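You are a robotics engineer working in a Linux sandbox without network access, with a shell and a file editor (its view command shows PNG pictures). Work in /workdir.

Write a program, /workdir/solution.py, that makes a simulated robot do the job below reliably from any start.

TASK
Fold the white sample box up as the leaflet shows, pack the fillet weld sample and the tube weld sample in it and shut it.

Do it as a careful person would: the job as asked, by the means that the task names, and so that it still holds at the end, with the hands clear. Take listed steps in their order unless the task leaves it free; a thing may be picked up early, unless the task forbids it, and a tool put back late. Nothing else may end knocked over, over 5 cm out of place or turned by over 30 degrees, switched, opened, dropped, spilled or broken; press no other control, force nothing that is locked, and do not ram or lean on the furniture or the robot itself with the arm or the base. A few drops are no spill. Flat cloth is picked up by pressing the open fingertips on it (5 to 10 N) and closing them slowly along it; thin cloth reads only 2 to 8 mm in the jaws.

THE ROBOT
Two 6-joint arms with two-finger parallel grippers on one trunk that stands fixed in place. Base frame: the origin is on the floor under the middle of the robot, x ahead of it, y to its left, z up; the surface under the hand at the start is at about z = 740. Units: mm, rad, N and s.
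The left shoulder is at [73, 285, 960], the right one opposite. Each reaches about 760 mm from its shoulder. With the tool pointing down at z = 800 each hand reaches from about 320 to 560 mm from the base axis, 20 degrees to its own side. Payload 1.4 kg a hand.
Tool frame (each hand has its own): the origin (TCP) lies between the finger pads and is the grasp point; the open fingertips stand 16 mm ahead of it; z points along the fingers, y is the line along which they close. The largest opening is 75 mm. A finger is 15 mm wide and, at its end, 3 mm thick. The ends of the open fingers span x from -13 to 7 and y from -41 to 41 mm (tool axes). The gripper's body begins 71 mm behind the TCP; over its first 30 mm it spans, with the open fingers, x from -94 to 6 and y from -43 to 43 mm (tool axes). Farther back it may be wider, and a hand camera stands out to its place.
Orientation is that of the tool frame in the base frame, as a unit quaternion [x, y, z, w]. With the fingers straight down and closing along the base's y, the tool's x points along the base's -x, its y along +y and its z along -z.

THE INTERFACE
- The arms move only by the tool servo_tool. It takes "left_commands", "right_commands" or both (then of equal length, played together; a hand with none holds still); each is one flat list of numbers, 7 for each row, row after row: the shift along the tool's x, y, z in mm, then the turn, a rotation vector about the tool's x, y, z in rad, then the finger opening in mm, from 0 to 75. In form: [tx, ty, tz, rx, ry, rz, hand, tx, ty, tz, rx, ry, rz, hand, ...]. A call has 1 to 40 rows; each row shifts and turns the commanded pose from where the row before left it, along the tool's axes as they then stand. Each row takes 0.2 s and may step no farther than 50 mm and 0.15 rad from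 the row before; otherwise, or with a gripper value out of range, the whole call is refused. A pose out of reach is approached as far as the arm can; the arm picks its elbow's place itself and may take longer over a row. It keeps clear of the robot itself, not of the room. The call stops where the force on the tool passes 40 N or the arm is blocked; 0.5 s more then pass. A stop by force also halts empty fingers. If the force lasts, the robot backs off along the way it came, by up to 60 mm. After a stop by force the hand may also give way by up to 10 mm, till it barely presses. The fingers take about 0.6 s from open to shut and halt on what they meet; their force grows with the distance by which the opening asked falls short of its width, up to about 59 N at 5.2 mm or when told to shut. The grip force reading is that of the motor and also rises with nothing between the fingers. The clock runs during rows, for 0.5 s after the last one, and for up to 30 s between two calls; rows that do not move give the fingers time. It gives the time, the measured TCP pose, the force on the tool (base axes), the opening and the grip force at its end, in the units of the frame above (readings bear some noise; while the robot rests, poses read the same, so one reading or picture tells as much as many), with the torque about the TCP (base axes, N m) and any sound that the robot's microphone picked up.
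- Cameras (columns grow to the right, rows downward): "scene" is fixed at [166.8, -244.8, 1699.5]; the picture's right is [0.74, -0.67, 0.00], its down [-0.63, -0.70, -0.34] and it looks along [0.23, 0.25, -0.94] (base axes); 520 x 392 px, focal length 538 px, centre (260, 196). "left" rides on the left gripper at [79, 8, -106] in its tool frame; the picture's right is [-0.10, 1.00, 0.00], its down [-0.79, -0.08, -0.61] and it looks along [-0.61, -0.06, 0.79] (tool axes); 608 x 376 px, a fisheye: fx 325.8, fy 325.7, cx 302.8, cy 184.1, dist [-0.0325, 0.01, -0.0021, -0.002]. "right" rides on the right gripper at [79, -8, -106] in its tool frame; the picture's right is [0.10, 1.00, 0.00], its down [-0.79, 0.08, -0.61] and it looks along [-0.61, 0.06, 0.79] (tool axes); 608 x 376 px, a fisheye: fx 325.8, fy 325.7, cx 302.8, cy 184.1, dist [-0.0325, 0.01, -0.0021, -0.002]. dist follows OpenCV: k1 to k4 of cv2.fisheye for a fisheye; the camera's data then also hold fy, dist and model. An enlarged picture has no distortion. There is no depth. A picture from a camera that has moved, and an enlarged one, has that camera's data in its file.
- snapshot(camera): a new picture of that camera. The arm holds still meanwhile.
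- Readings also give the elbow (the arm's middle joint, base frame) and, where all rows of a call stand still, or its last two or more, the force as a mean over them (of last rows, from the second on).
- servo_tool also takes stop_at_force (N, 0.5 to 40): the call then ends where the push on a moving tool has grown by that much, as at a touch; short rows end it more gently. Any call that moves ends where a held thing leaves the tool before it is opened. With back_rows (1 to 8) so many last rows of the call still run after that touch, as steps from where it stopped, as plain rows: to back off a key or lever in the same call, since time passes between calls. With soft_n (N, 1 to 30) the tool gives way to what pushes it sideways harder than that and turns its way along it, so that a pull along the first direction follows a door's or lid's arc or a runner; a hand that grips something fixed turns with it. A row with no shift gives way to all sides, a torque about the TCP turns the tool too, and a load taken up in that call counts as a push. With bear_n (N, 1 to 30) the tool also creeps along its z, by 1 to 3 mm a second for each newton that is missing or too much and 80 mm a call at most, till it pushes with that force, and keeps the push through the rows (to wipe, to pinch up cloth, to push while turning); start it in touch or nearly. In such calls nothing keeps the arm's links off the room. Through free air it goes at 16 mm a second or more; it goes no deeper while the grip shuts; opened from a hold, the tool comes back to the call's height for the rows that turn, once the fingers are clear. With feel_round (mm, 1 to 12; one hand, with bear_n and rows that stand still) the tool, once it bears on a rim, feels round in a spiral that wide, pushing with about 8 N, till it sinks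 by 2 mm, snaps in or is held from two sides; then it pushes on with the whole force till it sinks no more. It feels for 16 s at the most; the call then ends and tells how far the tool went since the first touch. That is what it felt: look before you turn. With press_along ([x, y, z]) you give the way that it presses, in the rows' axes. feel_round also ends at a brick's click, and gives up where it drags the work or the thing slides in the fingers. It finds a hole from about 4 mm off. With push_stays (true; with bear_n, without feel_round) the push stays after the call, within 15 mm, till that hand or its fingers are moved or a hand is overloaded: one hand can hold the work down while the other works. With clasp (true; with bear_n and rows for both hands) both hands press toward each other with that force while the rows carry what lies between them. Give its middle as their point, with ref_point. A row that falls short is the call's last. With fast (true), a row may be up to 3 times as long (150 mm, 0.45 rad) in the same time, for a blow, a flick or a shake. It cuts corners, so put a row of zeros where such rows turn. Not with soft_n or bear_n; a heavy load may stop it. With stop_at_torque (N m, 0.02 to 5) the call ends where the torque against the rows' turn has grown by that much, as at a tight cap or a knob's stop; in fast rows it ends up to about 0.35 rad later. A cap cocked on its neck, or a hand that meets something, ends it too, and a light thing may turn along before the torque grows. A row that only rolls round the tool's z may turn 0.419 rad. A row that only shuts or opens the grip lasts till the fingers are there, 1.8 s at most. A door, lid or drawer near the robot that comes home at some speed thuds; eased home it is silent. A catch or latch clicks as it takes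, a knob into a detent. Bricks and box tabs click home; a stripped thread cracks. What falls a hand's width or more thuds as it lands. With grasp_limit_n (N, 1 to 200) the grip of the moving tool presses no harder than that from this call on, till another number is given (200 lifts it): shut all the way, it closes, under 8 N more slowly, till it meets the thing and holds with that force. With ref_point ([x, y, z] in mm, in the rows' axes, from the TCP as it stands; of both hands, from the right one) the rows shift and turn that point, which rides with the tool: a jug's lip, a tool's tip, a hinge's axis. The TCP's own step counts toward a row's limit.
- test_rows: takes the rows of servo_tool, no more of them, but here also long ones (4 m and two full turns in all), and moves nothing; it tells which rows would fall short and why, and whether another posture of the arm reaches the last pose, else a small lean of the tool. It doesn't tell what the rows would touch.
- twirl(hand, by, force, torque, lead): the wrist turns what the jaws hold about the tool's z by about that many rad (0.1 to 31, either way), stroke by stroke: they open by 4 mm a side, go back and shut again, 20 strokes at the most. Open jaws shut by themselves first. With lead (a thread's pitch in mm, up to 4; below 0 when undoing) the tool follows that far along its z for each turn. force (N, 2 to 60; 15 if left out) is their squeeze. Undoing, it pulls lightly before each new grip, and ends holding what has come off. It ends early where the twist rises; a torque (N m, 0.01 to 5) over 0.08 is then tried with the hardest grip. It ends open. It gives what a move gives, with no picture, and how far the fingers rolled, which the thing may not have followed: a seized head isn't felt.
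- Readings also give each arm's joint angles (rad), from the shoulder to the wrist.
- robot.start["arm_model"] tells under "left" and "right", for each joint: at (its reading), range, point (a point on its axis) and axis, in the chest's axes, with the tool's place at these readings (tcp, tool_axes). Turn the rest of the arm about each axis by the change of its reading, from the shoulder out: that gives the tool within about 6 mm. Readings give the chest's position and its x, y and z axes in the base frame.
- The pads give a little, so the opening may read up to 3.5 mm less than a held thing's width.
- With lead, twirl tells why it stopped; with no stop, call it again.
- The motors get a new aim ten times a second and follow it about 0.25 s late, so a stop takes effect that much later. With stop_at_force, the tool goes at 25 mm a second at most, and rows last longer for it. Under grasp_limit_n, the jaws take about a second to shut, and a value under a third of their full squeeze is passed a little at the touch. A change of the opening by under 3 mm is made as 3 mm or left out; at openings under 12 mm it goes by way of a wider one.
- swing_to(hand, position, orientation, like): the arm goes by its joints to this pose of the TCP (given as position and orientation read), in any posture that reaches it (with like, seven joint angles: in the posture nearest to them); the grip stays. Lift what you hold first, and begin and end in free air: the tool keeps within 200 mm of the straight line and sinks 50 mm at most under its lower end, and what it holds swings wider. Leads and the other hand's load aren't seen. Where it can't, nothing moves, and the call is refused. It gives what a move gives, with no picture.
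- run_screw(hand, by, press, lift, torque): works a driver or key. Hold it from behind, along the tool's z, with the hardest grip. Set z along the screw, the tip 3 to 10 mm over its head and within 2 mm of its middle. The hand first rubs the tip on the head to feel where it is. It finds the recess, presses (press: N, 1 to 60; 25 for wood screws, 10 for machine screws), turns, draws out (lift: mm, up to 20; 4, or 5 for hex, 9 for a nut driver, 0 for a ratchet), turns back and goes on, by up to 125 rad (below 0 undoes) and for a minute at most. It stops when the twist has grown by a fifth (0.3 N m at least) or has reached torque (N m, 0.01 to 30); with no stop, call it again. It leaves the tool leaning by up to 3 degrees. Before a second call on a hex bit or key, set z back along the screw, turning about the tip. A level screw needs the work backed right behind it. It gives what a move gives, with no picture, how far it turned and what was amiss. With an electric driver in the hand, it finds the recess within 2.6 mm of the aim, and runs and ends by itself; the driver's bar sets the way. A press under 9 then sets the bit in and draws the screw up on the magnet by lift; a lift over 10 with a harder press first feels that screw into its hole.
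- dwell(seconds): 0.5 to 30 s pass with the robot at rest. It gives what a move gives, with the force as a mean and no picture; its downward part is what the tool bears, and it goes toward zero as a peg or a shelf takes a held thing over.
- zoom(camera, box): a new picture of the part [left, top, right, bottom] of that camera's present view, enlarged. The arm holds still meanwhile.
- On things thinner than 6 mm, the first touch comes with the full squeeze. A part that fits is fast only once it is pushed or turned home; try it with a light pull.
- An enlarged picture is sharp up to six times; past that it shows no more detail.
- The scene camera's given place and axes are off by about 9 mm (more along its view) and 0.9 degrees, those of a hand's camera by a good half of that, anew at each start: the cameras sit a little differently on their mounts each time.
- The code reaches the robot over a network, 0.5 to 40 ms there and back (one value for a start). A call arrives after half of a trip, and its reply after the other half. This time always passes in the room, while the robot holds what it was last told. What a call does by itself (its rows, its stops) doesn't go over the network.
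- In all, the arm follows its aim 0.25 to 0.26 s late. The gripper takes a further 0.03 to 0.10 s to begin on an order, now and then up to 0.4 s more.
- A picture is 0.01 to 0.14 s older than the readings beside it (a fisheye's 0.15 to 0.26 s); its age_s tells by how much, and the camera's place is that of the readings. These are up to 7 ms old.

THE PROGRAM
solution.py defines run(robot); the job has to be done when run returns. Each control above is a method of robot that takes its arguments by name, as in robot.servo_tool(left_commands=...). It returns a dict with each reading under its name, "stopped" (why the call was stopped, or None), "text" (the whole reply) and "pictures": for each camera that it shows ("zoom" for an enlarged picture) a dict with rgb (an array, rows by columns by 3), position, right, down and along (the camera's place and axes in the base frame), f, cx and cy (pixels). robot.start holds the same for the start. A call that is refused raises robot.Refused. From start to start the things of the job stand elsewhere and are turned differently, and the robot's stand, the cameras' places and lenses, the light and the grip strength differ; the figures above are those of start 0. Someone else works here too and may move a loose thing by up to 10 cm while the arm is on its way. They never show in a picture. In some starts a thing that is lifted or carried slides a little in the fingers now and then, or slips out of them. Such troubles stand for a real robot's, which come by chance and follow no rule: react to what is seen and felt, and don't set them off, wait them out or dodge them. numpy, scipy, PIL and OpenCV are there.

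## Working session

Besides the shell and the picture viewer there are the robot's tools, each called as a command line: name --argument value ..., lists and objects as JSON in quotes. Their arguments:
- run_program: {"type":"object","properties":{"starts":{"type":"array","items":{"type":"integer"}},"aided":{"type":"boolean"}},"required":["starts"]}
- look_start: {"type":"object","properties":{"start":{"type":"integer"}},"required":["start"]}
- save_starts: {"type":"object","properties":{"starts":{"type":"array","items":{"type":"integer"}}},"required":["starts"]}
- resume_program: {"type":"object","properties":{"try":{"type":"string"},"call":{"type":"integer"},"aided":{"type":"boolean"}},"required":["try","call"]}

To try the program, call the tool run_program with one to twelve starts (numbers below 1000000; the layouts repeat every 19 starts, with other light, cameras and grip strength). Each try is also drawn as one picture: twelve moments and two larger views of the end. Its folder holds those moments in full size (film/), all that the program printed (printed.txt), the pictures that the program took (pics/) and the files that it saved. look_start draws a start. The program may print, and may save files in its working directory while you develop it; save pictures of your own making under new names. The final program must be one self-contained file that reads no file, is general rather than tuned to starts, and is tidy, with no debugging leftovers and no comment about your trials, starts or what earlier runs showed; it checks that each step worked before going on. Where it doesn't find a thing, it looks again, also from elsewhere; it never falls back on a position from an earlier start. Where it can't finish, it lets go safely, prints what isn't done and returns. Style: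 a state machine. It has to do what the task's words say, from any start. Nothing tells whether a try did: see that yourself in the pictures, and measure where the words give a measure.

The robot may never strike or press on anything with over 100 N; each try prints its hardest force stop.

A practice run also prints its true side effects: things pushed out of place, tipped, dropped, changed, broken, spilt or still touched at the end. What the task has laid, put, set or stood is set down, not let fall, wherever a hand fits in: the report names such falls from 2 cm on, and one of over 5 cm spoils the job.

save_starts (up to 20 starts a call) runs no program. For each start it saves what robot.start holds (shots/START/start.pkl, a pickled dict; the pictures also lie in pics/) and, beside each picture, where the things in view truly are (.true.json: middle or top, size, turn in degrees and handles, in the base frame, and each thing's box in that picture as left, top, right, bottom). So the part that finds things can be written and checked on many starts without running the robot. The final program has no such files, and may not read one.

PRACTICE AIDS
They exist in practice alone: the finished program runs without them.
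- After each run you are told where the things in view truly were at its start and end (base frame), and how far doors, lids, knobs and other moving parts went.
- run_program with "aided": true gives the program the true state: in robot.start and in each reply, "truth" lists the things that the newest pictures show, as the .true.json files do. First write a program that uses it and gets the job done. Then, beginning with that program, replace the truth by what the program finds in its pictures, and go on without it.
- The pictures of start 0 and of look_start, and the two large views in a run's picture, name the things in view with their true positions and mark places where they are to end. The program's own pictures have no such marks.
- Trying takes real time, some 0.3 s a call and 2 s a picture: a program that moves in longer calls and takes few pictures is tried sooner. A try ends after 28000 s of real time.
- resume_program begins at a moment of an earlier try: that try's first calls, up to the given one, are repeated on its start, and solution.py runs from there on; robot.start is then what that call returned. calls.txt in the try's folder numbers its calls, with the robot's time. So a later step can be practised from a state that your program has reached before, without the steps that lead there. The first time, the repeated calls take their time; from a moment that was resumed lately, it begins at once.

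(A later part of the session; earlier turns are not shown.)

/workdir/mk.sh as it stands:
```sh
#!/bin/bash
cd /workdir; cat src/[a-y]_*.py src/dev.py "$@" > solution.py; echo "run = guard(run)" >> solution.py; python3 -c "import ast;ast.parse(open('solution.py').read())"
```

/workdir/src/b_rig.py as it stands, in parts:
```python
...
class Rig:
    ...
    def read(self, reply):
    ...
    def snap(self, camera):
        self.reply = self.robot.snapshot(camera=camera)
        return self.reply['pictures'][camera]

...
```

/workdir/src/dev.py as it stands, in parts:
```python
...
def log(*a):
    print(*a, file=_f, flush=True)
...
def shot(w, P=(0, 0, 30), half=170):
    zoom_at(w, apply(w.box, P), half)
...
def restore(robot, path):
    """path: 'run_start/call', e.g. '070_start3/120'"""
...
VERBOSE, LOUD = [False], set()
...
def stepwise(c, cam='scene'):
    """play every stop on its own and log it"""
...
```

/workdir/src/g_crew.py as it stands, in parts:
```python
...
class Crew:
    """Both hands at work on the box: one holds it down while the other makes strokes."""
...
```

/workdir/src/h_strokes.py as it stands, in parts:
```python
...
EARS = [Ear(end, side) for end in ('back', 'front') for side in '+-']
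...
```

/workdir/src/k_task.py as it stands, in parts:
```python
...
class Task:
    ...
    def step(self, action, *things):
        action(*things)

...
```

```bash
cd /workdir && cat exp21.py; cat src/b_rig.py src/f_plan.py
```

```text
def run(robot):
    task, c, w, rig = restore(robot, '079_start4/262')
    LOUD.add('roll_front')
    n = [0]
    def snap(self, r, h, ways):
        if VERBOSE[0]:
            n[0] += 1
            if n[0] == 1: rig.snap('left')
            if n[0] > 14: log('        squeeze %.0f' % rig.squeeze[h], ways[-1].push, ways[-1].opening)
            if n[0] > 30: raise ValueError
    wrap_method(Crew, 'perform', None, snap)
    task.step(task.roll_front)


HANDS = ('left', 'right')
# How far each joint comes to rest behind its command, going down and going up.
LAG_LOW = np.radians([-0.22, -0.75, -0.75, -0.15, -0.25, -0.45])
LAG_HIGH = np.radians([0.22, 0.75, 0.30, 0.45, 0.25, 0.45])
LAG_GAIN = 4.0
STIFFNESS = np.array([80.0, 80.0, 80.0, 10.0, 10.0, 10.0]) * 1000  # N mm / rad
MOST_OFFSET = 108.0  # A command much farther than this from the hand counts as blocked.
TIP = np.array([-1.5, 0.0, 16.5])
NO_PUSH = np.zeros(3)


class Trouble(Exception):
    """A step cannot be done as planned."""


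class Way:
    """A stop on a hand's way: tool pose, finger opening, the force to put on the world, mm a row to get there,
    and the point of the tool that pushes."""

    def __init__(self, T, opening=None, push=NO_PUSH, pace=30.0, point=TIP):
        self.T, self.opening, self.push, self.pace, self.point = T, opening, np.asarray(push, float), pace, point


def turned_about(point, vec):
    R = rot(vec)
    return pose(R, point - R @ point)


def tip_jacobian(hand, q, point=TIP):
    T, points, axes = arm_at(hand, q)
    tip = dot(T[..., :3, :3], point[..., None, :]) + T[..., :3, 3]
    return cross(axes, tip[..., None, :] - points)


def loaded(hand, q, push, point=TIP):
    """The joint command that makes a point of the tool push with a force while the joints stand at q."""
    return q + dot(tip_jacobian(hand, q, point), push[..., None, :]) / STIFFNESS


def spare_turn(q):
    """How far the joints are from their ends, in half degrees, which weigh like mm of clearance."""
    return 2 * np.degrees(np.minimum(q - JOINT_LOW, JOINT_HIGH - q)).min(-1)


def spare_reach(hand, T):
    q, stretch = joints_for(hand, T)
    return np.minimum(2 * stretch, spare_turn(q))


class Rig:
    """The two arms, driven by absolute poses in terms of their readings, with the joints' friction led."""

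    def __init__(self, robot):
        self.robot = robot
        self.at, self.force, self.torque, self.width, self.squeeze, self.joints = {}, {}, {}, {}, {}, {}
        self.read(robot.start)
        self.goal = {h: self.at[h].copy() for h in HANDS}
        self.cmd = {h: self.at[h].copy() for h in HANDS}
        self.lead = {h: np.zeros(6) for h in HANDS}
        self.trim = {h: np.zeros(6) for h in HANDS}
        self.push = {h: NO_PUSH for h in HANDS}
        self.opening = {h: float(self.width[h]) for h in HANDS}
        self.clicks = 0

    def read(self, reply):
        self.reply = reply
        for h in HANDS:
            if h + '_position' in reply:
                self.at[h] = pose(Rotation.from_quat(reply[h + '_orientation']).as_matrix(), reply[h + '_position'])
                self.force[h] = np.array(reply[h + '_force'], float)
                self.torque[h] = np.array(reply[h + '_torque'], float)
                self.width[h] = reply[h + '_width']
                self.squeeze[h] = reply[h + '_gripper_force']
                self.joints[h] = np.delete(reply[h + '_joint angles'], 2)

    def row(self, hand, way):
        q = joints_for(hand, way.T)[0]
        change = wrap(q - joints_for(hand, self.goal[hand])[0])
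        self.lead[hand] = np.clip(self.lead[hand] + LAG_GAIN * change, LAG_LOW, LAG_HIGH)
        self.trim[hand] = self.trim[hand] * math.exp(-np.abs(change).max() / 0.5)
        bent = loaded(hand, q, way.push, way.point) - q
        bent *= MOST_OFFSET / max(MOST_OFFSET, np.linalg.norm(arm_at(hand, q + bent)[0][:3, 3] - way.T[:3, 3]))
        step = inv(self.cmd[hand]) @ arm_at(hand, q + bent + self.lead[hand] + self.trim[hand])[0]
        shift, turn = step[:3, 3], rotvec(step[:3, :3])
        shift = shift * min(1.0, 49.5 / max(np.linalg.norm(shift), 1e-9))
        turn = turn * min(1.0, 0.149 / max(np.linalg.norm(turn), 1e-9))
        self.cmd[hand] = self.cmd[hand] @ pose(rot(turn), shift)
        self.goal[hand], self.opening[hand], self.push[hand] = way.T.copy(), way.opening, way.push
        return [float(v) for v in (*shift, *turn, min(75.0, max(0.0, way.opening)))]

    def play(self, tracks, rest=1, **options):
        """Plays rows given as {hand: [Way, ...]}; returns why it stopped, or None."""
        for h, track in tracks.items():
            if min(spare_reach(h, way.T) for way in track) < 2:
                raise Trouble(f'the {h} hand cannot reach')
        first, count, halts = 0, max(len(t) for t in tracks.values()) + rest, 0
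        while first < count:
            span = range(first, min(first + 40, count))
            commands = {h + '_commands': [v for i in span for v in self.row(h, track[min(i, len(track) - 1)])]
                        for h, track in tracks.items()}
            self.read(self.robot.servo_tool(**commands, **options))
            self.clicks += sum(line.count('click') for line in self.reply['text'].splitlines() if 'heard' in line)
            stop, short = self.reply['stopped'], [h for h in tracks if f'{h} hand out of reach' in self.reply['text']]
            for h in HANDS if stop else short:
                self.lose_track(h)
            row = re.search(r'row (\d+).*left the tool', stop or '')
            if row and halts < 3:  # Card that springs off the fingers is no reason to stop.
                first, halts = first + max(int(row[1]) - 2, 0), halts + 1
            elif stop or short:
                return stop or 'out of reach'
            else:
                first = span.stop
        return None

    def could_play(self, tracks):
        """Asks the robot whether these rows are clear of its own body and within its reach; nothing moves."""
        trial, commands = copy.copy(self), {}
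        vars(trial).update({name: dict(value) for name, value in vars(self).items() if isinstance(value, dict)})
        for h, track in tracks.items():
            last, rows, stride = self.cmd[h], [], math.ceil(len(track) / 40)
            for left, way in zip(range(len(track) - 1, -1, -1), track):
                opening = trial.row(h, way)[-1]
                if left % stride == 0:
                    step, last = inv(last) @ trial.cmd[h], trial.cmd[h]
                    rows += [float(v) for v in (*step[:3, 3], *rotvec(step[:3, :3]), opening)]
            commands[h + '_commands'] = rows
        try:
            return 'would fall short' not in self.robot.test_rows(**commands)['text']
        except self.robot.Refused:
            return False

    def lose_track(self, hand):
        """The robot has put its own command in place of ours: start again from the readings."""
        self.goal[hand], self.push[hand], self.trim[hand] = self.at[hand].copy(), NO_PUSH, np.zeros(6)
        self.cmd[hand] = arm_at(hand, joints_for(hand, self.at[hand])[0] + self.lead[hand])[0]

    def track(self, hand, ways):
        """Rows from the last goal through these stops."""
        rows = []
        last = Way(self.goal[hand], self.opening[hand], self.push[hand])
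        for way in ways:
            opening = last.opening if way.opening is None else way.opening
            shift = np.linalg.norm(way.T[:3, 3] - last.T[:3, 3]) + abs(opening - last.opening) / 2
            angle = np.linalg.norm(rotvec(last.T[:3, :3].T @ way.T[:3, :3]))
            n = math.ceil(max(1, shift / way.pace, angle / 0.12, np.linalg.norm(way.push - last.push) / 2.5))
            rows += [Way(blend(last.T, way.T, s), last.opening + s * (opening - last.opening), last.push + s * (way.push - last.push),
                         point=way.point) for s in np.arange(1, n + 1) / n]
            last = rows[-1]
        return rows

    def move(self, hand, *ways, rest=1, **options):
        return self.play({hand: self.track(hand, ways)}, rest, **options)

    def felt(self, hand):
        """The force that the fingertips put on the world, from how far the joints are held off their command."""
        q = joints_for(hand, self.at[hand])[0]
        off = wrap(joints_for(hand, self.cmd[hand])[0] - q) - self.lead[hand]
        doubt = (LAG_HIGH - LAG_LOW) / 2
        return np.linalg.lstsq(tip_jacobian(hand, q) / (STIFFNESS * doubt)[:, None], off / doubt, rcond=None)[0]

    def miss(self, hand):
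        return self.goal[hand][:3, 3] - self.at[hand][:3, 3]

    def settle(self, hand, within=1.0, tries=3):
        """In free air, takes out what friction has left between the goal and the readings."""
        for _ in range(tries):
            goal, miss = self.goal[hand], np.linalg.norm(self.miss(hand))
            if miss > 6 or np.linalg.norm(rotvec(goal[:3, :3].T @ self.at[hand][:3, :3])) > 0.03:
                self.lose_track(hand)
                self.move(hand, Way(goal))
                continue
            if miss < within:
                break
            error = wrap(joints_for(hand, self.goal[hand])[0] - joints_for(hand, self.at[hand])[0])
            lead = np.clip(self.lead[hand] + LAG_GAIN * error, LAG_LOW, LAG_HIGH)
            self.trim[hand] = self.trim[hand] + 0.8 * error * (np.abs(lead - self.lead[hand]) < np.abs(error))
            self.lead[hand] = lead
            self.move(hand, Way(self.goal[hand]))

    def snap(self, camera):
        self.reply = self.robot.snapshot(camera=camera)
        return self.reply['pictures'][camera]

    def zoom(self, camera, box):
        self.reply = self.robot.zoom(camera=camera, box=[int(v) for v in box])
        return self.reply['pictures']['zoom']


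# Balls (x, y, z, radius) round one finger and round the gripper in the tool frame, and round the wrist at its knuckle.
FINGER_BALLS = np.array([(7, -9, 4, 5), (-4, 9, -3, 10), (0, 20, -58, 8), (-36, 16, -46, 9), (-58, 28, -78, 7)], float)
GRIPPER_BALLS = np.array([(x, s * y, z, r) for x, y, z, r in ((-15, 43, -94, 11), (-51, 33, -101, 8), (-98, 30, -74, 11))
                          for s in (1, -1)] + [(-44, 0, -152, 30), (-54, 11, -159, 35), (88, 3, -129, 13), (40, 0, -116, 11)], float)
WRIST_BALLS = np.array([(73, 0, 0, 36), (53, 0, -43, 30), (8, 0, -64, 50)], float)
FOREARM_STOPS, UPPER_ARM_STOPS = np.array([0.2, 0.4, 0.6, 0.8, 1.0]), np.array([0.18, 0.36, 0.54])
RADII = np.concatenate([FINGER_BALLS[:, 3], FINGER_BALLS[:, 3], GRIPPER_BALLS[:, 3], WRIST_BALLS[:, 3], [26, 26, 26, 30, 40, 38, 38, 38]])
PAST_FINGERS, WRIST_TO_ELBOW, TO_ELBOW = slice(2 * len(FINGER_BALLS), None), slice(-13, -3), slice(-3)
LENS = np.array([82.0, 0.0, -116.0])
AMPLE, TRUNK_MARGIN = 25.0, 12.0


def arm_balls(hand, q, opening):
    T, points, axes = arm_at(hand, q)
    shift = np.asarray(opening)[..., None, None] * [0, 0.5, 0] + np.zeros(q.shape[:-1] + (1, 3))
    local = np.concatenate([(FINGER_BALLS[:, :3] + shift) * [1, s, 1] for s in (1, -1)]
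                           + [GRIPPER_BALLS[:, :3] * [1, SIDE[hand], 1] + 0 * shift], -2)
    shoulder, elbow, wrist, knuckle = (points[..., k, None, :] for k in (1, 2, 3, 4))
    ahead = -SIDE[hand] * axes[..., 4, None, :]
    return np.concatenate([local @ np.swapaxes(T[..., :3, :3], -1, -2) + T[..., None, :3, 3],
                           knuckle - WRIST_BALLS[:, :1] * ahead + WRIST_BALLS[:, 2:3] * (knuckle - wrist) / WRIST,
                           wrist + FOREARM_STOPS[:, None] * (elbow - wrist), elbow + UPPER_ARM_STOPS[:, None] * (shoulder - elbow)], -2)


def outside(excess):
    """The distance from a box, given how far a point lies beyond each pair of its faces."""
    return np.linalg.norm(np.maximum(excess, 0), axis=-1) + np.minimum(excess.max(-1), 0)


def trunk_gap(balls):
    platform = outside(np.maximum(PLATFORM[0] - balls, balls - PLATFORM[1]))
    post = outside(np.stack([np.hypot(balls[..., 0] - ROOT[0], np.abs(balls[..., 1]) - ROOT[1]) - 57,
                             np.maximum(balls[..., 2] - 1023, 880 - balls[..., 2])], -1))
    return (np.minimum(platform, post) - RADII)[..., TO_ELBOW].min(-1)


def arms_gap(one, other):
    """The least gap between one arm along its whole way and each pose of the other."""
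    a = one.reshape(-1, 3)
    square = dot(a, a) + dot(other, other)[..., None] - 2 * other @ a.T
    gaps = np.sqrt(np.maximum(square, 0)) - np.tile(RADII, len(a) // len(RADII))
    return (gaps.min(-1) - RADII).min(-1) + 6


def gripper_gap(points, opening):
    """How far points in the tool frame are from the fingers, the gripper's body and its camera."""
    x, y, z = np.moveaxis(points, -1, 0)
    across = np.abs(y) - opening / 2
    back, thick = np.interp(z, (-62, -8, 16), (-75, -24, -13)), np.interp(z, (-62, -8, 16), (33, 9, 3.5))
    finger = np.maximum.reduce([x - 7, 0.8 * (back - x), -across, 0.93 * (across - thick), z - 16, -62 - z])
    body = np.maximum.reduce([x - 7, -94 - x, np.abs(y) - np.maximum(45, opening / 2 + 36), z + 62, -200 - z])
    return np.minimum.reduce([finger, body, np.linalg.norm(points - LENS, axis=-1) - 24])


def panel_points(outline, spacing=9.0):
    low, high = outline.min(0), outline.max(0)
    grid = np.stack(np.meshgrid(*(np.linspace(a, b, 2 + int((b - a) / spacing)) for a, b in zip(low, high))), -1).reshape(-1, 2)
    flat = np.vstack([grid[depth_inside(half_planes(outline), grid) > -0.1], outline])
    return np.column_stack([flat, np.zeros(len(flat))])


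PANEL_POINTS = dict(zip(NAMES, map(panel_points, OUTLINES)))


def card_points(angles, but=()):
    """Points on the panels that stand up from the table, in the box frame."""
    points = np.vstack([apply(T, PANEL_POINTS[name]) for name, T in panel_poses(angles).items() if name not in but])
    return points[points[:, 2] > 6]


def arm_room(world, hand, T):
    """A quick measure of the room that an arm has at poses, by its reach, its joints' ends and the trunk."""
    q, stretch = world.joints(hand, T)
    room = np.minimum.reduce([4 * stretch, np.degrees(q[:, 2] - FOREARM_BEND) - 5, spare_turn(q)])
    near = (room > 0) & (T[:, 0, 3] < 360)
    room[near] = np.minimum(room[near], trunk_gap(arm_balls(hand, q[near], 30.0)) - TRUNK_MARGIN)
    return room


class Poses:
    """Poses of one hand in the base frame, with how much room the arm has at each."""

    def __init__(self, world, hand, T, opening, push, point=TIP):
        self.hand, self.T, self.opening = hand, T, opening + np.zeros(len(T))
        self.q, stretch = world.joints(hand, T)
        asked = loaded(hand, self.q, push + np.zeros((len(T), 3)), point)
        self.read, self.asked = arm_balls(hand, self.q, self.opening), arm_balls(hand, asked, self.opening)
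        self.true = arm_balls(hand, joints_for(hand, T)[0], self.opening)
        bend = np.minimum(self.q[:, 2], asked[:, 2]) - FOREARM_BEND
        offset = np.linalg.norm(self.asked[:, 0] - self.read[:, 0], axis=1)
        self.room = np.minimum.reduce([4 * stretch, np.degrees(bend) - 5, spare_turn(self.q), spare_turn(asked) + 4,
                                       (MOST_OFFSET + 35 - offset) / 2, np.where(T[:, 2, :3] @ TIP + T[:, 2, 3] > TABLE - 3, np.inf, 0),
                                       np.minimum(trunk_gap(self.read), trunk_gap(self.asked)) - TRUNK_MARGIN,
                                       (self.true[:, :, 2] - RADII - TABLE)[:, PAST_FINGERS].min(1)])

    def pick(self, index):
        part = copy.copy(self)
        for name, value in vars(self).items():
            setattr(part, name, value if name == 'hand' else value[index])
        return part

    def gap_to(self, points, ease=0.0):
        """The room left to these points of the base frame; ease is added for light things that are meant to be near."""
        if not len(points):
            return np.full(len(self.T), AMPLE)
        local = (points - self.T[:, None, :3, 3]) @ self.T[:, :3, :3]
        arm, radii = self.true[:, WRIST_TO_ELBOW], RADII[WRIST_TO_ELBOW]
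        square = dot(points, points) + dot(arm, arm)[..., None] - 2 * arm @ points.T
        gap = np.minimum(gripper_gap(local, self.opening[:, None]).min(1), (np.sqrt(np.abs(square.min(-1))) - radii).min(1))
        return gap + ease

    def gap_from(self, other):
        """The room between each of these poses and all of the other hand's."""
        return np.minimum(arms_gap(other.asked, self.asked) - 10, arms_gap(other.true, self.true) - 14)


def tightness(room):
    """What little room costs; none at all rules a pose out."""
    return np.where(room > 0, np.maximum(AMPLE - room, 0) ** 2 / AMPLE, np.inf)
```

```bash
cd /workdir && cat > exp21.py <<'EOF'

def run(robot):
    task, c, w, rig = restore(robot, '082_start1/136')
    rig.scene_data = {k: v for k, v in rig.snap('scene').items() if k != 'rgb'}
    LOUD.add('squash_ear')
    stepwise(c)
    perform = Crew.perform
    n = [0]
    def one(self, h, ways, **k):
        if not VERBOSE[0]: return perform(self, h, ways, **k)
        for way in ways:
            perform(self, h, [way], **k)
            n[0] += 1
            log('        #%d call %d w %.0f sq %.0f' % (n[0], rig.robot.n, rig.width[h], rig.squeeze[h]))
            if n[0] in (2, 4, 6, 8, 11, 14): rig.snap(h); shot(w, (-70, 70, 30), 100)
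    Crew.perform = one
    task.step(task.squash_ear, EARS[1])
EOF
./mk.sh exp21.py
```

```text
(no output)
```

resume_program --try "runs/082_start1" --call 136 --aided true

```text
start 1: the program ran to its end; ended at 258 s after 48 calls; force stops 0; side effects: sample box lid is still touched; picture: runs/083_start1/film.png
truly, at the start (base frame, mm): white sample box middle [375.0, 14.0, 741.0], turned 35.0 degrees; fillet weld sample middle [452.0, -250.0, 749.0], turned 143.0 degrees; white sample box inside top [374.0, 16.0, 743.0], turned 35.0 degrees; tube weld sample middle [317.0, -239.0, 751.0], turned -115.0 degrees; white sample box left back ear middle [227.0, 41.0, 741.0], turned to 0.0 degrees (shut 90.0, open 0.0); white sample box back wall middle [311.0, 105.0, 741.0], turned to -0.0 degrees (shut 90.0, open 0.0); white sample box left side middle [289.0, -47.0, 741.0], turned to -0.0 degrees (shut 90.0, open 0.0); white sample box left lid wing middle [171.0, 139.0, 741.0], turned to 0.0 degrees (shut 90.0, open 0.0); white sample box lid middle [249.0, 191.0, 741.0], turned to 0.0 degrees (shut 90.0, open 0.0); white sample box right back ear middle [398.0, 163.0, 741.0], turned to 0.0 degrees (shut 90.0, open 0.0); white sample box left front ear middle [351.0, -134.0, 741.0], turned to -0.0 degrees (shut 90.0, open 0.0); white sample box right side middle [461.0, 76.0, 741.0], turned to -0.0 degrees (shut 90.0, open 0.0); white sample box front wall middle [439.0, -76.0, 741.0], turned to -0.0 degrees (shut 90.0, open 0.0); white sample box right lid wing middle [324.0, 248.0, 741.0], turned to 0.0 degrees (shut 90.0, open 0.0); white sample box wall top middle [458.0, -102.0, 741.0], turned to -0.0 degrees (shut 90.0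, open 0.0); white sample box inner wall middle [476.0, -128.0, 741.0], turned to -0.0 degrees (shut 90.0, open 0.0)
truly, at the end (base frame, mm): white sample box middle [377.0, 16.0, 742.0], turned 38.0 degrees; fillet weld sample middle [452.0, -250.0, 749.0], turned 143.0 degrees; white sample box inside top [376.0, 17.0, 743.0], turned 38.0 degrees; tube weld sample middle [317.0, -239.0, 751.0], turned -115.0 degrees; white sample box lid middle [245.0, 187.0, 741.0], turned to 0.0 degrees (shut 90.0, open 0.0); white sample box right lid wing middle [318.0, 247.0, 742.0], turned to 0.1 degrees (shut 90.0, open 0.0); white sample box back wall middle [310.0, 103.0, 741.0], turned to -0.0 degrees (shut 90.0, open 0.0); white sample box left back ear middle [295.0, 45.0, 770.0], turned to 98.6 degrees (shut 90.0, open 0.0); white sample box right back ear middle [370.0, 108.0, 774.0], turned to 91.1 degrees (shut 90.0, open 0.0); white sample box left lid wing middle [169.0, 132.0, 742.0], turned to 0.1 degrees (shut 90.0, open 0.0); white sample box lid flap middle [184.0, 267.0, 741.0], turned to 0.0 degrees (shut 90.0, open 0.0); white sample box left side middle [317.0, -31.0, 771.0], turned to 90.1 degrees (shut 90.0, open 0.0); white sample box right side middle [441.0, 65.0, 770.0], turned to 82.6 degrees (shut 90.0, open 0.0); white sample box left front ear middle [372.0, -121.0, 771.0], turned to -22.9 degrees (shut 90.0, open 0.0); white sample box front wall middle [445.0, -72.0, 742.0], turned to 0.1 degrees (shut 90.0, open 0.0); white sample box right front ear middle [517.0, -5.0, 768.0], turned to -37.5 degrees (shut 90.0, open 0.0)
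truly, parts that move: white sample box left back ear turns from 90 (shut) to 0 (open) degrees: 0 at the start, -52.7 to 172 on the way, 98.6 at the end; white sample box back wall turns from 90 (shut) to 0 (open) degrees: -0 at the start, -0.8 to -0 on the way, -0 at the end; white sample box left side turns from 90 (shut) to 0 (open) degrees: -0 at the start, -0 to 153.2 on the way, 90.1 at the end; white sample box left lid wing turns from 90 (shut) to 0 (open) degrees: 0 at the start, 0 to 0.1 on the way, 0.1 at the end; white sample box lid turns from 90 (shut) to 0 (open) degrees: 0 at the start, 0 to 0.6 on the way, 0 at the end; white sample box right back ear turns from 90 (shut) to 0 (open) degrees: 0 at the start, -76.1 to 135.4 on the way, 91.1 at the end; white sample box left front ear turns from 90 (shut) to 0 (open) degrees: -0 at the start, -43.9 to -0 on the way, -22.9 at the end; white sample box right side turns from 90 (shut) to 0 (open) degrees: -0 at the start, -0 to 160.6 on the way, 82.6 at the end
```

```bash
cd /workdir && cat runs/083_start1/log.txt | cut -c1-170; ls runs/083_start1/pics | tail -20
```

```text
STATE 137 t0 cpu0 squash_ear back ear-
  look 145 l 0.90/265 err [-6  4  1] 
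  look 150 r 0.91/123 err [-7  4  1] 
 job 151 r z[  0   2 -10] x[ 0 10  2] hold [ 30 180] z[ -3  -2 -10] 
   sees S+=82 S-=88 be+=91 be-=47 fe+=-38 fe-=-23 box=377,15,742,37,0
   . r [-92 144  84] off [ 1 -1  0] push [ 0. -0.  0.] 
        #1 call 153 w 10 sq 0
   . r [-94 143  33] off [ 0 -1  0] push [ 0. -0.  0.] 
        #2 call 154 w 10 sq 0
   . r [-88 134  33] off [ 1 -2  0] push [ 0. -0.  0.] 
        #3 call 157 w 18 sq 0
   . r [-80 136  35] off [ 1 -2  2] push [ 0. -1.  0.] S-=90
        #4 call 158 w 36 sq 0
   . r [-78 131  37] off [-7  4  4] push [ 0. -1.  0.] S-=92 be-=55
        #5 call 161 w 54 sq 0
   . r [-77 125  40] off [-14  14   7] push [-0. -1. -0.] be-=62
        #6 call 162 w 65 sq 0
   . r [-69 105  42] off [-12  16   8] push [-0. -1. -0.] be-=89 box=377,16,742,38,0
        #7 call 165 w 62 sq 0
   . r [-56  71  42] off [3 5 9] push [ 0. -1.  0.] be-=121
        #8 call 166 w 50 sq 0
   . r [-56  70  41] off [3 5 8] push [-0. -1. -3.] 
        #9 call 169 w 50 sq 0
   . r [-57  70  40] off [2 4 7] push [-1. -2. -5.] 
        #10 call 170 w 50 sq 0
   . r [-71  52  45] off [ 4 10 12] push [0. 0. 0.] S-=91 be-=172
        #11 call 171 w 8 sq 14
   . r [-71  52  45] off [ 4  9 12] push [0. 0. 0.] 
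        #12 call 174 w 8 sq 13
   . r [-71  52  45] off [ 4  9 12] push [0. 0. 0.] 
        #13 call 175 w 8 sq 14
   . r [-71  52  45] off [ 4  9 12] push [0. 0. 0.] 
        #14 call 176 w 8 sq 14
   . r [-71  52  45] off [ 4  9 12] push [0. 0. 0.] 
        #15 call 179 w 8 sq 13
   . r [-56  60  39] off [4 0 5] push [-0. -0. -0.] be-=135
        #16 call 180 w 44 sq 0
   . r [-49  88  38] off [ 8 -1  4] push [-0. -0. -0.] be-=100
        #17 call 181 w 64 sq 1
   . r [-65 119  35] off [ 1 -1  2] push [-0. -0. -0.] S-=90 be-=99
        #18 call 182 w 64 sq 0
   . r [-75 141  34] off [-2 -2  1] push [ 0. -0.  0.] 
        #19 call 183 w 51 sq 0
   . r [-72 140  84] off [ 1 -3  1] push [ 0. -0.  0.] 
        #20 call 184 w 51 sq 0
189_right.json
189_right.png
190_zoom.json
190_zoom.png
193_right.json
193_right.png
194_zoom.json
194_zoom.png
197_right.json
197_right.png
198_zoom.json
198_zoom.png
203_right.json
203_right.png
204_zoom.json
204_zoom.png
208_right.json
208_right.png
209_zoom.json
209_zoom.png
```

```bash
cd /workdir && cat mont.py | head -30; ls runs/083_start1/pics | tr '\n' ' '
```

```text
import sys
from PIL import Image, ImageDraw
def mont(out,files,cols=3,scale=1.0):
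    ims=[Image.open(f).convert('RGB') for f in files]
    if scale!=1: ims=[i.resize((int(i.width*scale),int(i.height*scale)),Image.LANCZOS) for i in ims]
    w=max(i.width for i in ims);h=max(i.height for i in ims)
    cols=min(cols,len(ims))
    W=Image.new('RGB',(w*cols,h*((len(ims)+cols-1)//cols)))
    d=ImageDraw.Draw(W)
    for j,i in enumerate(ims):
        W.paste(i,(w*(j%cols),h*(j//cols))); d.text((w*(j%cols)+3,h*(j//cols)+3),files[j].split('/')[-1],fill=(255,255,0))
    W.save(out)
if __name__=='__main__':
    mont(sys.argv[1],sys.argv[4:],int(sys.argv[2]),float(sys.argv[3]))
165_left.json 165_left.png 166_scene.json 166_scene.png 175_left.json 175_left.png 180_right.json 180_right.png 182_scene.json 182_scene.png 185_right.json 185_right.png 186_zoom.json 186_zoom.png 189_right.json 189_right.png 190_zoom.json 190_zoom.png 193_right.json 193_right.png 194_zoom.json 194_zoom.png 197_right.json 197_right.png 198_zoom.json 198_zoom.png 203_right.json 203_right.png 204_zoom.json 204_zoom.png 208_right.json 208_right.png 209_zoom.json 209_zoom.png 
```

```bash
cd /workdir && P=runs/083_start1/pics; python3 mont.py tmp/a.png 3 0.75 $P/186_zoom.png $P/190_zoom.png $P/194_zoom.png $P/185_right.png $P/189_right.png $P/193_right.png $P/198_zoom.png $P/204_zoom.png $P/209_zoom.png $P/197_right.png $P/203_right.png $P/208_right.png
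```

```text
(no output)
```

View /workdir/tmp/a.png

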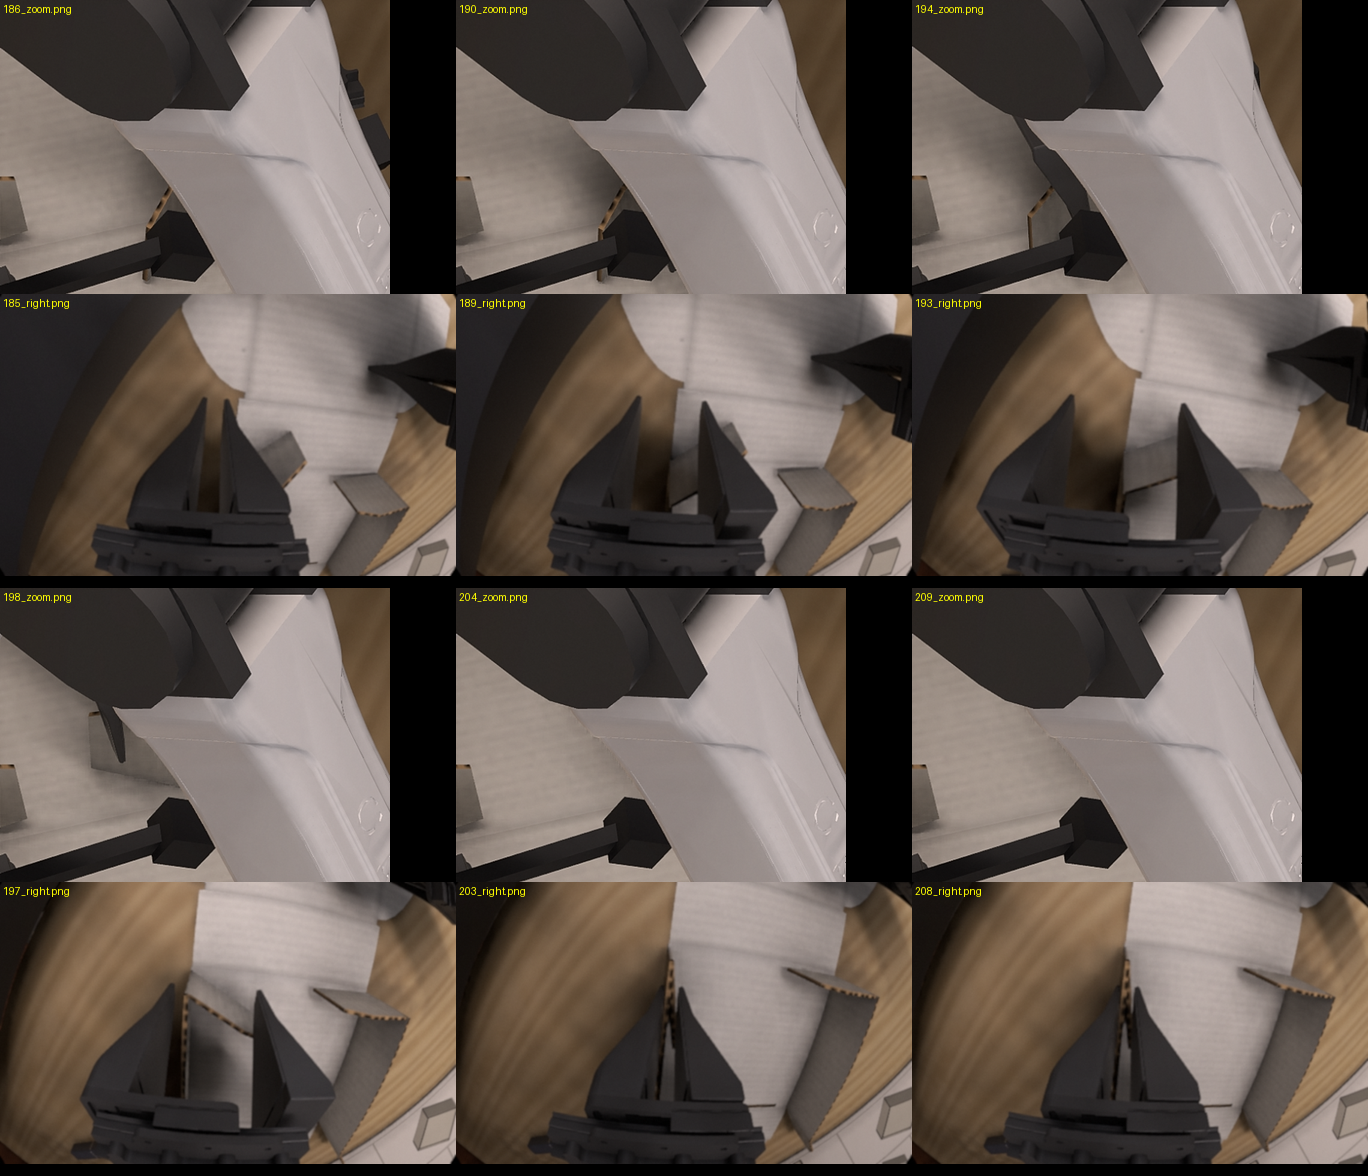

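```bash
cd /workdir && cat > t50.py <<'EOF'
import glob,re,sys,collections
pat=sys.argv[1]
rows=[]
for f in sorted(glob.glob('runs/*/log.txt')):
    if int(f.split('/')[1][:3])<int(sys.argv[2]): continue
    L=open(f).read().split('\n'); cur=None
    for l in L:
        if l.startswith('STATE'):
            cur=None
            if re.search(pat,l): cur=[f.split('/')[1],l.split()[1],' '.join(l.split()[4:]),'','']; rows.append(cur)
        elif cur and l.startswith(' job'): cur[3]=re.sub(r'\s+',' ',l[9:]).strip()
        elif cur and l.startswith('  =') and not cur[4]: cur[4]=l[4:].split('|')[0]
        elif cur and 'TROUBLE' in l: cur[4]+=l[:60]
for r in sorted(rows,key=lambda r:(r[2],r[3][:28])): print(r[0],r[1],r[2].split(' ',1)[-1],r[3],'=>',r[4][:70])
EOF
python3 t50.py squash 70
```

```text
079_start6 140 back ear+ l z[ 0 -2 -10] x[ 0 10 -2] hold [-30 -50] z[ 0 3 -10] => be+=90 
082_start1 121 back ear+ l z[ 0 -2 -10] x[ 0 10 -2] hold [-30 -50] z[ 0 3 -10] => S+=82 be+=91 
079_start4 133 back ear+ l z[ 0 -4 -9] x[ 0 -9 4] hold [ 30 -170] z[ 0 0 -10] => S+=82 be+=91 box=321,69,742,-31,0 
073_start12 181 back ear+ l z[ 0 -4 -9] x[ 0 9 -4] hold [-30 -50] z[ -3 2 -10] => S+=83 be+=91 
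082_start0 130 back ear+ l z[ 0 -4 -9] x[ 0 9 -4] hold [-30 -50] z[ 0 0 -10] => S+=82 be+=91 
082_start6 136 back ear+ l z[ 0 -4 -9] x[ 0 9 -4] hold [-30 -50] z[ 2 3 -10] => be+=90 
070_start7 299 back ear+ l z[ 0 0 -10] x[ 0 -10 0] hold [ -30 -170] z[ 0 0 -10] => S+=81 box=379,137,742,4,0 
073_start2 218 back ear+ l z[ 0 0 -10] x[ 0 -10 0] hold [ 30 -170] z[ 0 0 -10] => S+=83 be+=90 
073_start7 173 back ear+ l z[ 0 0 -10] x[ 0 -10 0] hold [ 30 -170] z[ 0 0 -10] => S+=83 be+=90 box=397,68,742,-16,0 
070_start2 141 back ear+ l z[ 0 0 -10] x[ 0 10 0] hold [ 30 -170] z[ 0 0 -10] => S+=81 be+=91 F=-1 box=385,56,742,-4,0 
079_start3 171 back ear+ l z[ 0 0 -10] x[ 0 10 0] hold [ 30 -170] z[ 0 0 -10] => S+=85 be+=91 
082_start14 126 back ear+ l z[ 0 0 -10] x[ 0 10 0] hold [ -30 -170] z[ 0 0 -10] => S+=79 be+=92 box=320,123,742,48,0 
070_start7 790 back ear- l z[ 0 -2 -10] x[ 0 -10 2] hold [-30 -50] z[ 0 0 -10] => S-=79 be-=92 fe-=89 
082_start0 237 back ear- l z[ 0 -2 -10] x[ 0 -10 2] hold [ 30 -170] z[ 0 0 -10] => S-=80 be-=99 T=-2 B=-4 L=3 box=308,30,749,-15,0 
082_start0 188 back ear- l z[ 0 -2 -10] x[ 0 10 -2] hold [ 30 -170] z[ 0 0 -10] => S-=75 be-=97 I=10 box=425,57,753,6,1 
073_start2 233 back ear- l z[ 0 0 -10] x[ 0 -10 0] hold [ 30 -170] z[ 0 0 -10] => be-=90 
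079_start4 148 back ear- l z[ 0 0 -10] x[ 0 -10 0] hold [ 30 -170] z[ 0 0 -10] => S-=84 be-=91 
070_start2 173 back ear- l z[ 0 0 -10] x[ 0 10 0] hold [ 30 -170] z[ 0 0 -10] => S-=78 be-=91 F=-1 
070_start7 350 back ear- l z[ 0 0 -10] x[ 0 10 0] hold [ 30 -170] z[ 0 0 -10] =>  TROUBLE 360 the left hand was stopped on its way: stopped i
073_start7 196 back ear- l z[ 0 0 -10] x[ 0 10 0] hold [ 30 -170] z[ 0 0 -10] => S-=85 be-=91 
079_start3 206 back ear- l z[ 0 0 -10] x[ 0 10 0] hold [ -30 -170] z[ 0 0 -10] => S-=75 be-=88 
082_start6 167 back ear- l z[ 0 0 -10] x[ 0 10 0] hold [ -30 -170] z[ 0 0 -10] => S-=81 be-=90 box=423,-80,742,29,0 
073_start12 204 back ear- l z[ 0 2 -10] x[ 0 10 2] hold [ -30 -170] z[ 0 3 -10] => S-=77 be-=72 fe-=-31 F=-2 I=1 box=381,4,742,30,1 
073_start12 223 back ear- l z[ 0 2 -10] x[ 0 10 2] hold [ -30 -170] z[ 0 3 -10] => S-=92 be-=92 fe-=-30 F=-1 box=370,-1,742,34,0 
082_start0 153 back ear- l z[ 0 2 -10] x[ 0 10 2] hold [ 30 -170] z[ 0 0 -10] => S-=84 be-=73 F=-8 T=-1 I=11 B=-8 L=3 w-=-1 fl=1 box=426,57,754,6,1 
082_start1 136 back ear- r z[ 0 2 -10] x[ 0 10 2] hold [ 30 180] z[ -3 -2 -10] => S+=84 S-=77 be-=71 box=379,16,742,38,0 
082_start1 160 back ear- r z[ 0 2 -10] x[ 0 10 2] hold [ 30 180] z[ -3 -2 -10] => be-=73 
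082_start1 169 back ear- r z[ 0 2 -10] x[ 0 10 2] hold [ 30 180] z[ -3 -2 -10] => S-=75 be-=77 
082_start1 178 back ear- r z[ 0 2 -10] x[ 0 10 2] hold [ 30 180] z[ -3 -2 -10] =>  
082_start1 188 back ear- r z[ 0 2 -10] x[ 0 10 2] hold [ 30 180] z[ -3 -2 -10] => be-=76 box=394,18,742,43,0 
083_start1 137 back ear- r z[ 0 2 -10] x[ 0 10 2] hold [ 30 180] z[ -3 -2 -10] => 
082_start6 208 front ear+ r z[ 0 0 -10] x[ 0 -10 0] hold [-30 180] z[ 0 0 -10] => S+=70 fe+=71 box=397,-79,742,-30,0 
082_start6 216 front ear+ r z[ 0 0 -10] x[ 0 -10 0] hold [-30 180] z[ 0 0 -10] => S+=76 fe+=95 box=397,-78,742,-30,0 
070_start2 212 front ear+ r z[ 0 2 -10] x[ 0 -10 -2] hold [ 30 180] z[ 0 0 -10] => fe+=91 
073_start12 259 front ear+ r z[ 0 2 -10] x[ 0 -10 -2] hold [ 30 180] z[ 0 0 -10] => S+=86 fe+=91 
073_start7 221 front ear+ r z[ 0 2 -10] x[ 0 -10 -2] hold [ 30 180] z[ 0 0 -10] => S+=83 fe+=90 
079_start3 239 front ear+ r z[ 0 2 -10] x[ 0 -10 -2] hold [ 30 180] z[ 0 0 -10] => S+=82 fe+=91 
079_start4 178 front ear+ r z[ 0 2 -10] x[ 0 -10 -2] hold [ 30 180] z[ 0 0 -10] => S+=82 fe+=91 
082_start0 255 front ear+ r z[ 0 2 -10] x[ 0 -10 -2] hold [ 30 180] z[ 0 0 -10] => S+=82 fe+=92 F=-6 B=-1 box=308,30,745,-14,1 
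082_start0 318 front ear+ r z[ 0 2 -10] x[ 0 -10 -2] hold [ 30 180] z[ 0 0 -10] => S+=84 fe+=96 
082_start1 222 front ear+ r z[ 0 2 -10] x[ 0 -10 -2] hold [ 30 180] z[ 0 0 -10] => S+=82 fe+=91 
070_start7 380 front ear+ r z[ 0 4 -9] x[ 0 -9 -4] hold [ 30 180] z[ 0 0 -10] => S+=78 fe+=91 F=-0 
073_start2 258 front ear+ r z[ 0 4 -9] x[ 0 -9 -4] hold [ 30 180] z[ 0 0 -10] => S+=82 fe+=90 
079_start4 396 front ear+ r z[ 0 4 -9] x[ 0 -9 -4] hold [-30 180] z[ 0 0 -10] => fe+=91 F=41 box=376,140,742,-16,0 
070_start7 807 front ear-  =>  TROUBLE 807 no room to work on the front ear-
070_start7 810 front ear-  =>  TROUBLE 810 no room to work on the front ear-
070_start7 812 front ear-  =>  TROUBLE 812 no room to work on the front ear-
070_start7 814 front ear-  =>  TROUBLE 814 no room to work on the front ear-
070_start2 238 front ear- l z[ 0 -2 -10] x[ 0 10 -2] hold [ 30 -170] z[-5 3 -8] => fe-=90 
073_start2 283 front ear- l z[ 0 -2 -10] x[ 0 10 -2] hold [ 30 -170] z[-3 5 -8] => S-=84 fe-=90 
082_start0 368 front ear- l z[ 0 -2 -10] x[ 0 10 -2] hold [ 30 -170] z[ 0 5 -8] => fe-=90 
082_start1 258 front ear- l z[ 0 -2 -10] x[ 0 10 -2] hold [ 30 -170] z[ 0 5 -8] => S-=84 fe-=90 
070_start7 406 front ear- l z[ 0 -4 -9] x[ 0 9 -4] hold [ 30 -170] z[ -2 3 -10] => S-=78 fe-=92 
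073_start12 300 front ear- l z[ 0 -4 -9] x[ 0 9 -4] hold [ 30 -170] z[ 0 5 -8] => S-=85 fe-=91 
079_start3 283 front ear- l z[ 0 0 -10] x[ 0 -10 0] hold [ 30 -170] z[ -2 3 -10] => S-=83 fe-=91 
073_start7 252 front ear- r z[ 0 0 -10] x[ 0 -10 0] hold [-30 180] z[ 0 0 -10] => fe-=91 
079_start4 209 front ear- r z[ 0 2 -10] x[ 0 -10 -2] hold [-30 180] z[ 0 0 -10] => S-=81 fe-=90 
082_start6 231 front ear- r z[ 0 2 -10] x[ 0 -10 -2] hold [-30 180] z[ 0 0 -10] => S-=83 fe-=90 
```

```bash
cd /workdir && cut -c1-170 runs/082_start11/log.txt | grep -v "spot" | head -70
```

```text
STATE 0 t0 cpu0 survey
  look 5 s 0.96/169 err [ 1 11  0] 
  look 8 l 0.91/226 err [0 4 0] 
  look 11 l 0.89/259 err [-5  3  0] 
  look 14 l 0.90/150 err [-5  2  0] 
  look 17 l 0.77/246 err [-4  2  0] 
  look 18 s 0.96/154 err [-4  2  0] 
  look 23 r 0.92/73 err [-2  2  0] 
  look 26 r 0.89/107 err [-2  2  0] 
  look 29 r 0.90/104 err [-2  2  0] 
  look 32 r 0.87/190 err [0 5 0] 
  look 33 s 0.96/156 err [0 5 0] 
STATE 35 t35 cpu4 fold_side side+
 DRAG [350.   70.   25.4]
  look 38 l 0.84/177 err [0 5 0] 
  look 44 l 0.86/169 err [-1  2  1] 
  -> box=392,105,742,11,0
  look 49 r 0.89/185 err [0 3 1] 
  look 54 l 0.80/169 err [0 3 1] 
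 job 55 l z[ -2   0 -10] x[ 2 10  0] hold [-35 -60] z[  0   3 -10] 
   under: S+=10 box=388,106,742,14,0 | rise [2 1 0] S+=3 box=387,107,741,15,0 | top [-29  19 -13] presses 1 
  look 78 l 0.91/134 err [3 4 0] S+? be+? 
  look 81 l 0.64/235 err [2 4 0] S++8 be+? 
  look 84 l 0.61/214 err [2 5 0] S++6 be+-3 
  =  | est S+=9 be+=-3
STATE 84 t120 cpu25 fold_side side+
  look 87 l 0.68/166 err [2 4 0] S++5 
 job 88 l z[ -2   0 -10] x[ 2 10  0] hold [-35 -60] z[  0   3 -10] 
   under: S+=14 box=383,108,742,17,0 | rise [ 5  0 -2] S+=5 box=382,108,741,18,0 | top [-29  19 -13] presses 1 
  look 110 l 0.85/137 err [4 5 0] S+? be+? 
  look 113 l 0.64/252 err [3 4 0] S++5 
  =  | est be+=0
STATE 113 t156 cpu29 fold_side side+
  look 116 l 0.66/165 err [3 4 0] S++3 
 job 117 l z[ -2   0 -10] x[ 2 10  0] hold [-35 -60] z[  0   3 -10] 
   under: S+=15 box=380,109,742,19,0 | rise [ 5  0 -2] S+=7 box=378,109,741,20,0 | top [-27  19 -13] presses 1 
  look 141 l 0.87/133 err [5 5 0] S+? be+? 
  look 144 l 0.63/261 err [3 4 1] S++4 
  =  | est 
STATE 144 t195 cpu32 fold_side side+
  look 147 l 0.65/167 err [3 4 1] S++3 
 job 148 l z[ -2   0 -10] x[ 2 10  0] hold [-35 -60] z[  0   3 -10] 
   under: S+=18 box=377,109,742,22,0 | rise [ 6  1 -1] S+=9 box=375,110,741,22,0 | top [-29  21 -13] presses 1 
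  look 172 l 0.90/133 err [4 4 1] S+? be+? 
  look 175 l 0.63/279 err [3 4 1] S++3 
  =  | est 
STATE 175 t235 cpu37 fold_side side+
  look 178 l 0.64/163 err [3 4 1] 
 job 179 l z[ -2   0 -10] x[ 2 10  0] hold [-35 -60] z[  0   3 -10] 
   under: S+=20 box=373,110,742,24,0 | rise [ 5  1 -1] S+=10 box=371,110,741,25,0 | top [-28  22 -13] presses 1 
  look 201 l 0.89/135 err [5 5 0] S+? be+? 
  look 204 l 0.61/281 err [4 5 0] S++3 
  =  | est 
END t287 cpu42 fold side failed S+=10 box=371,110,742,25,0
```

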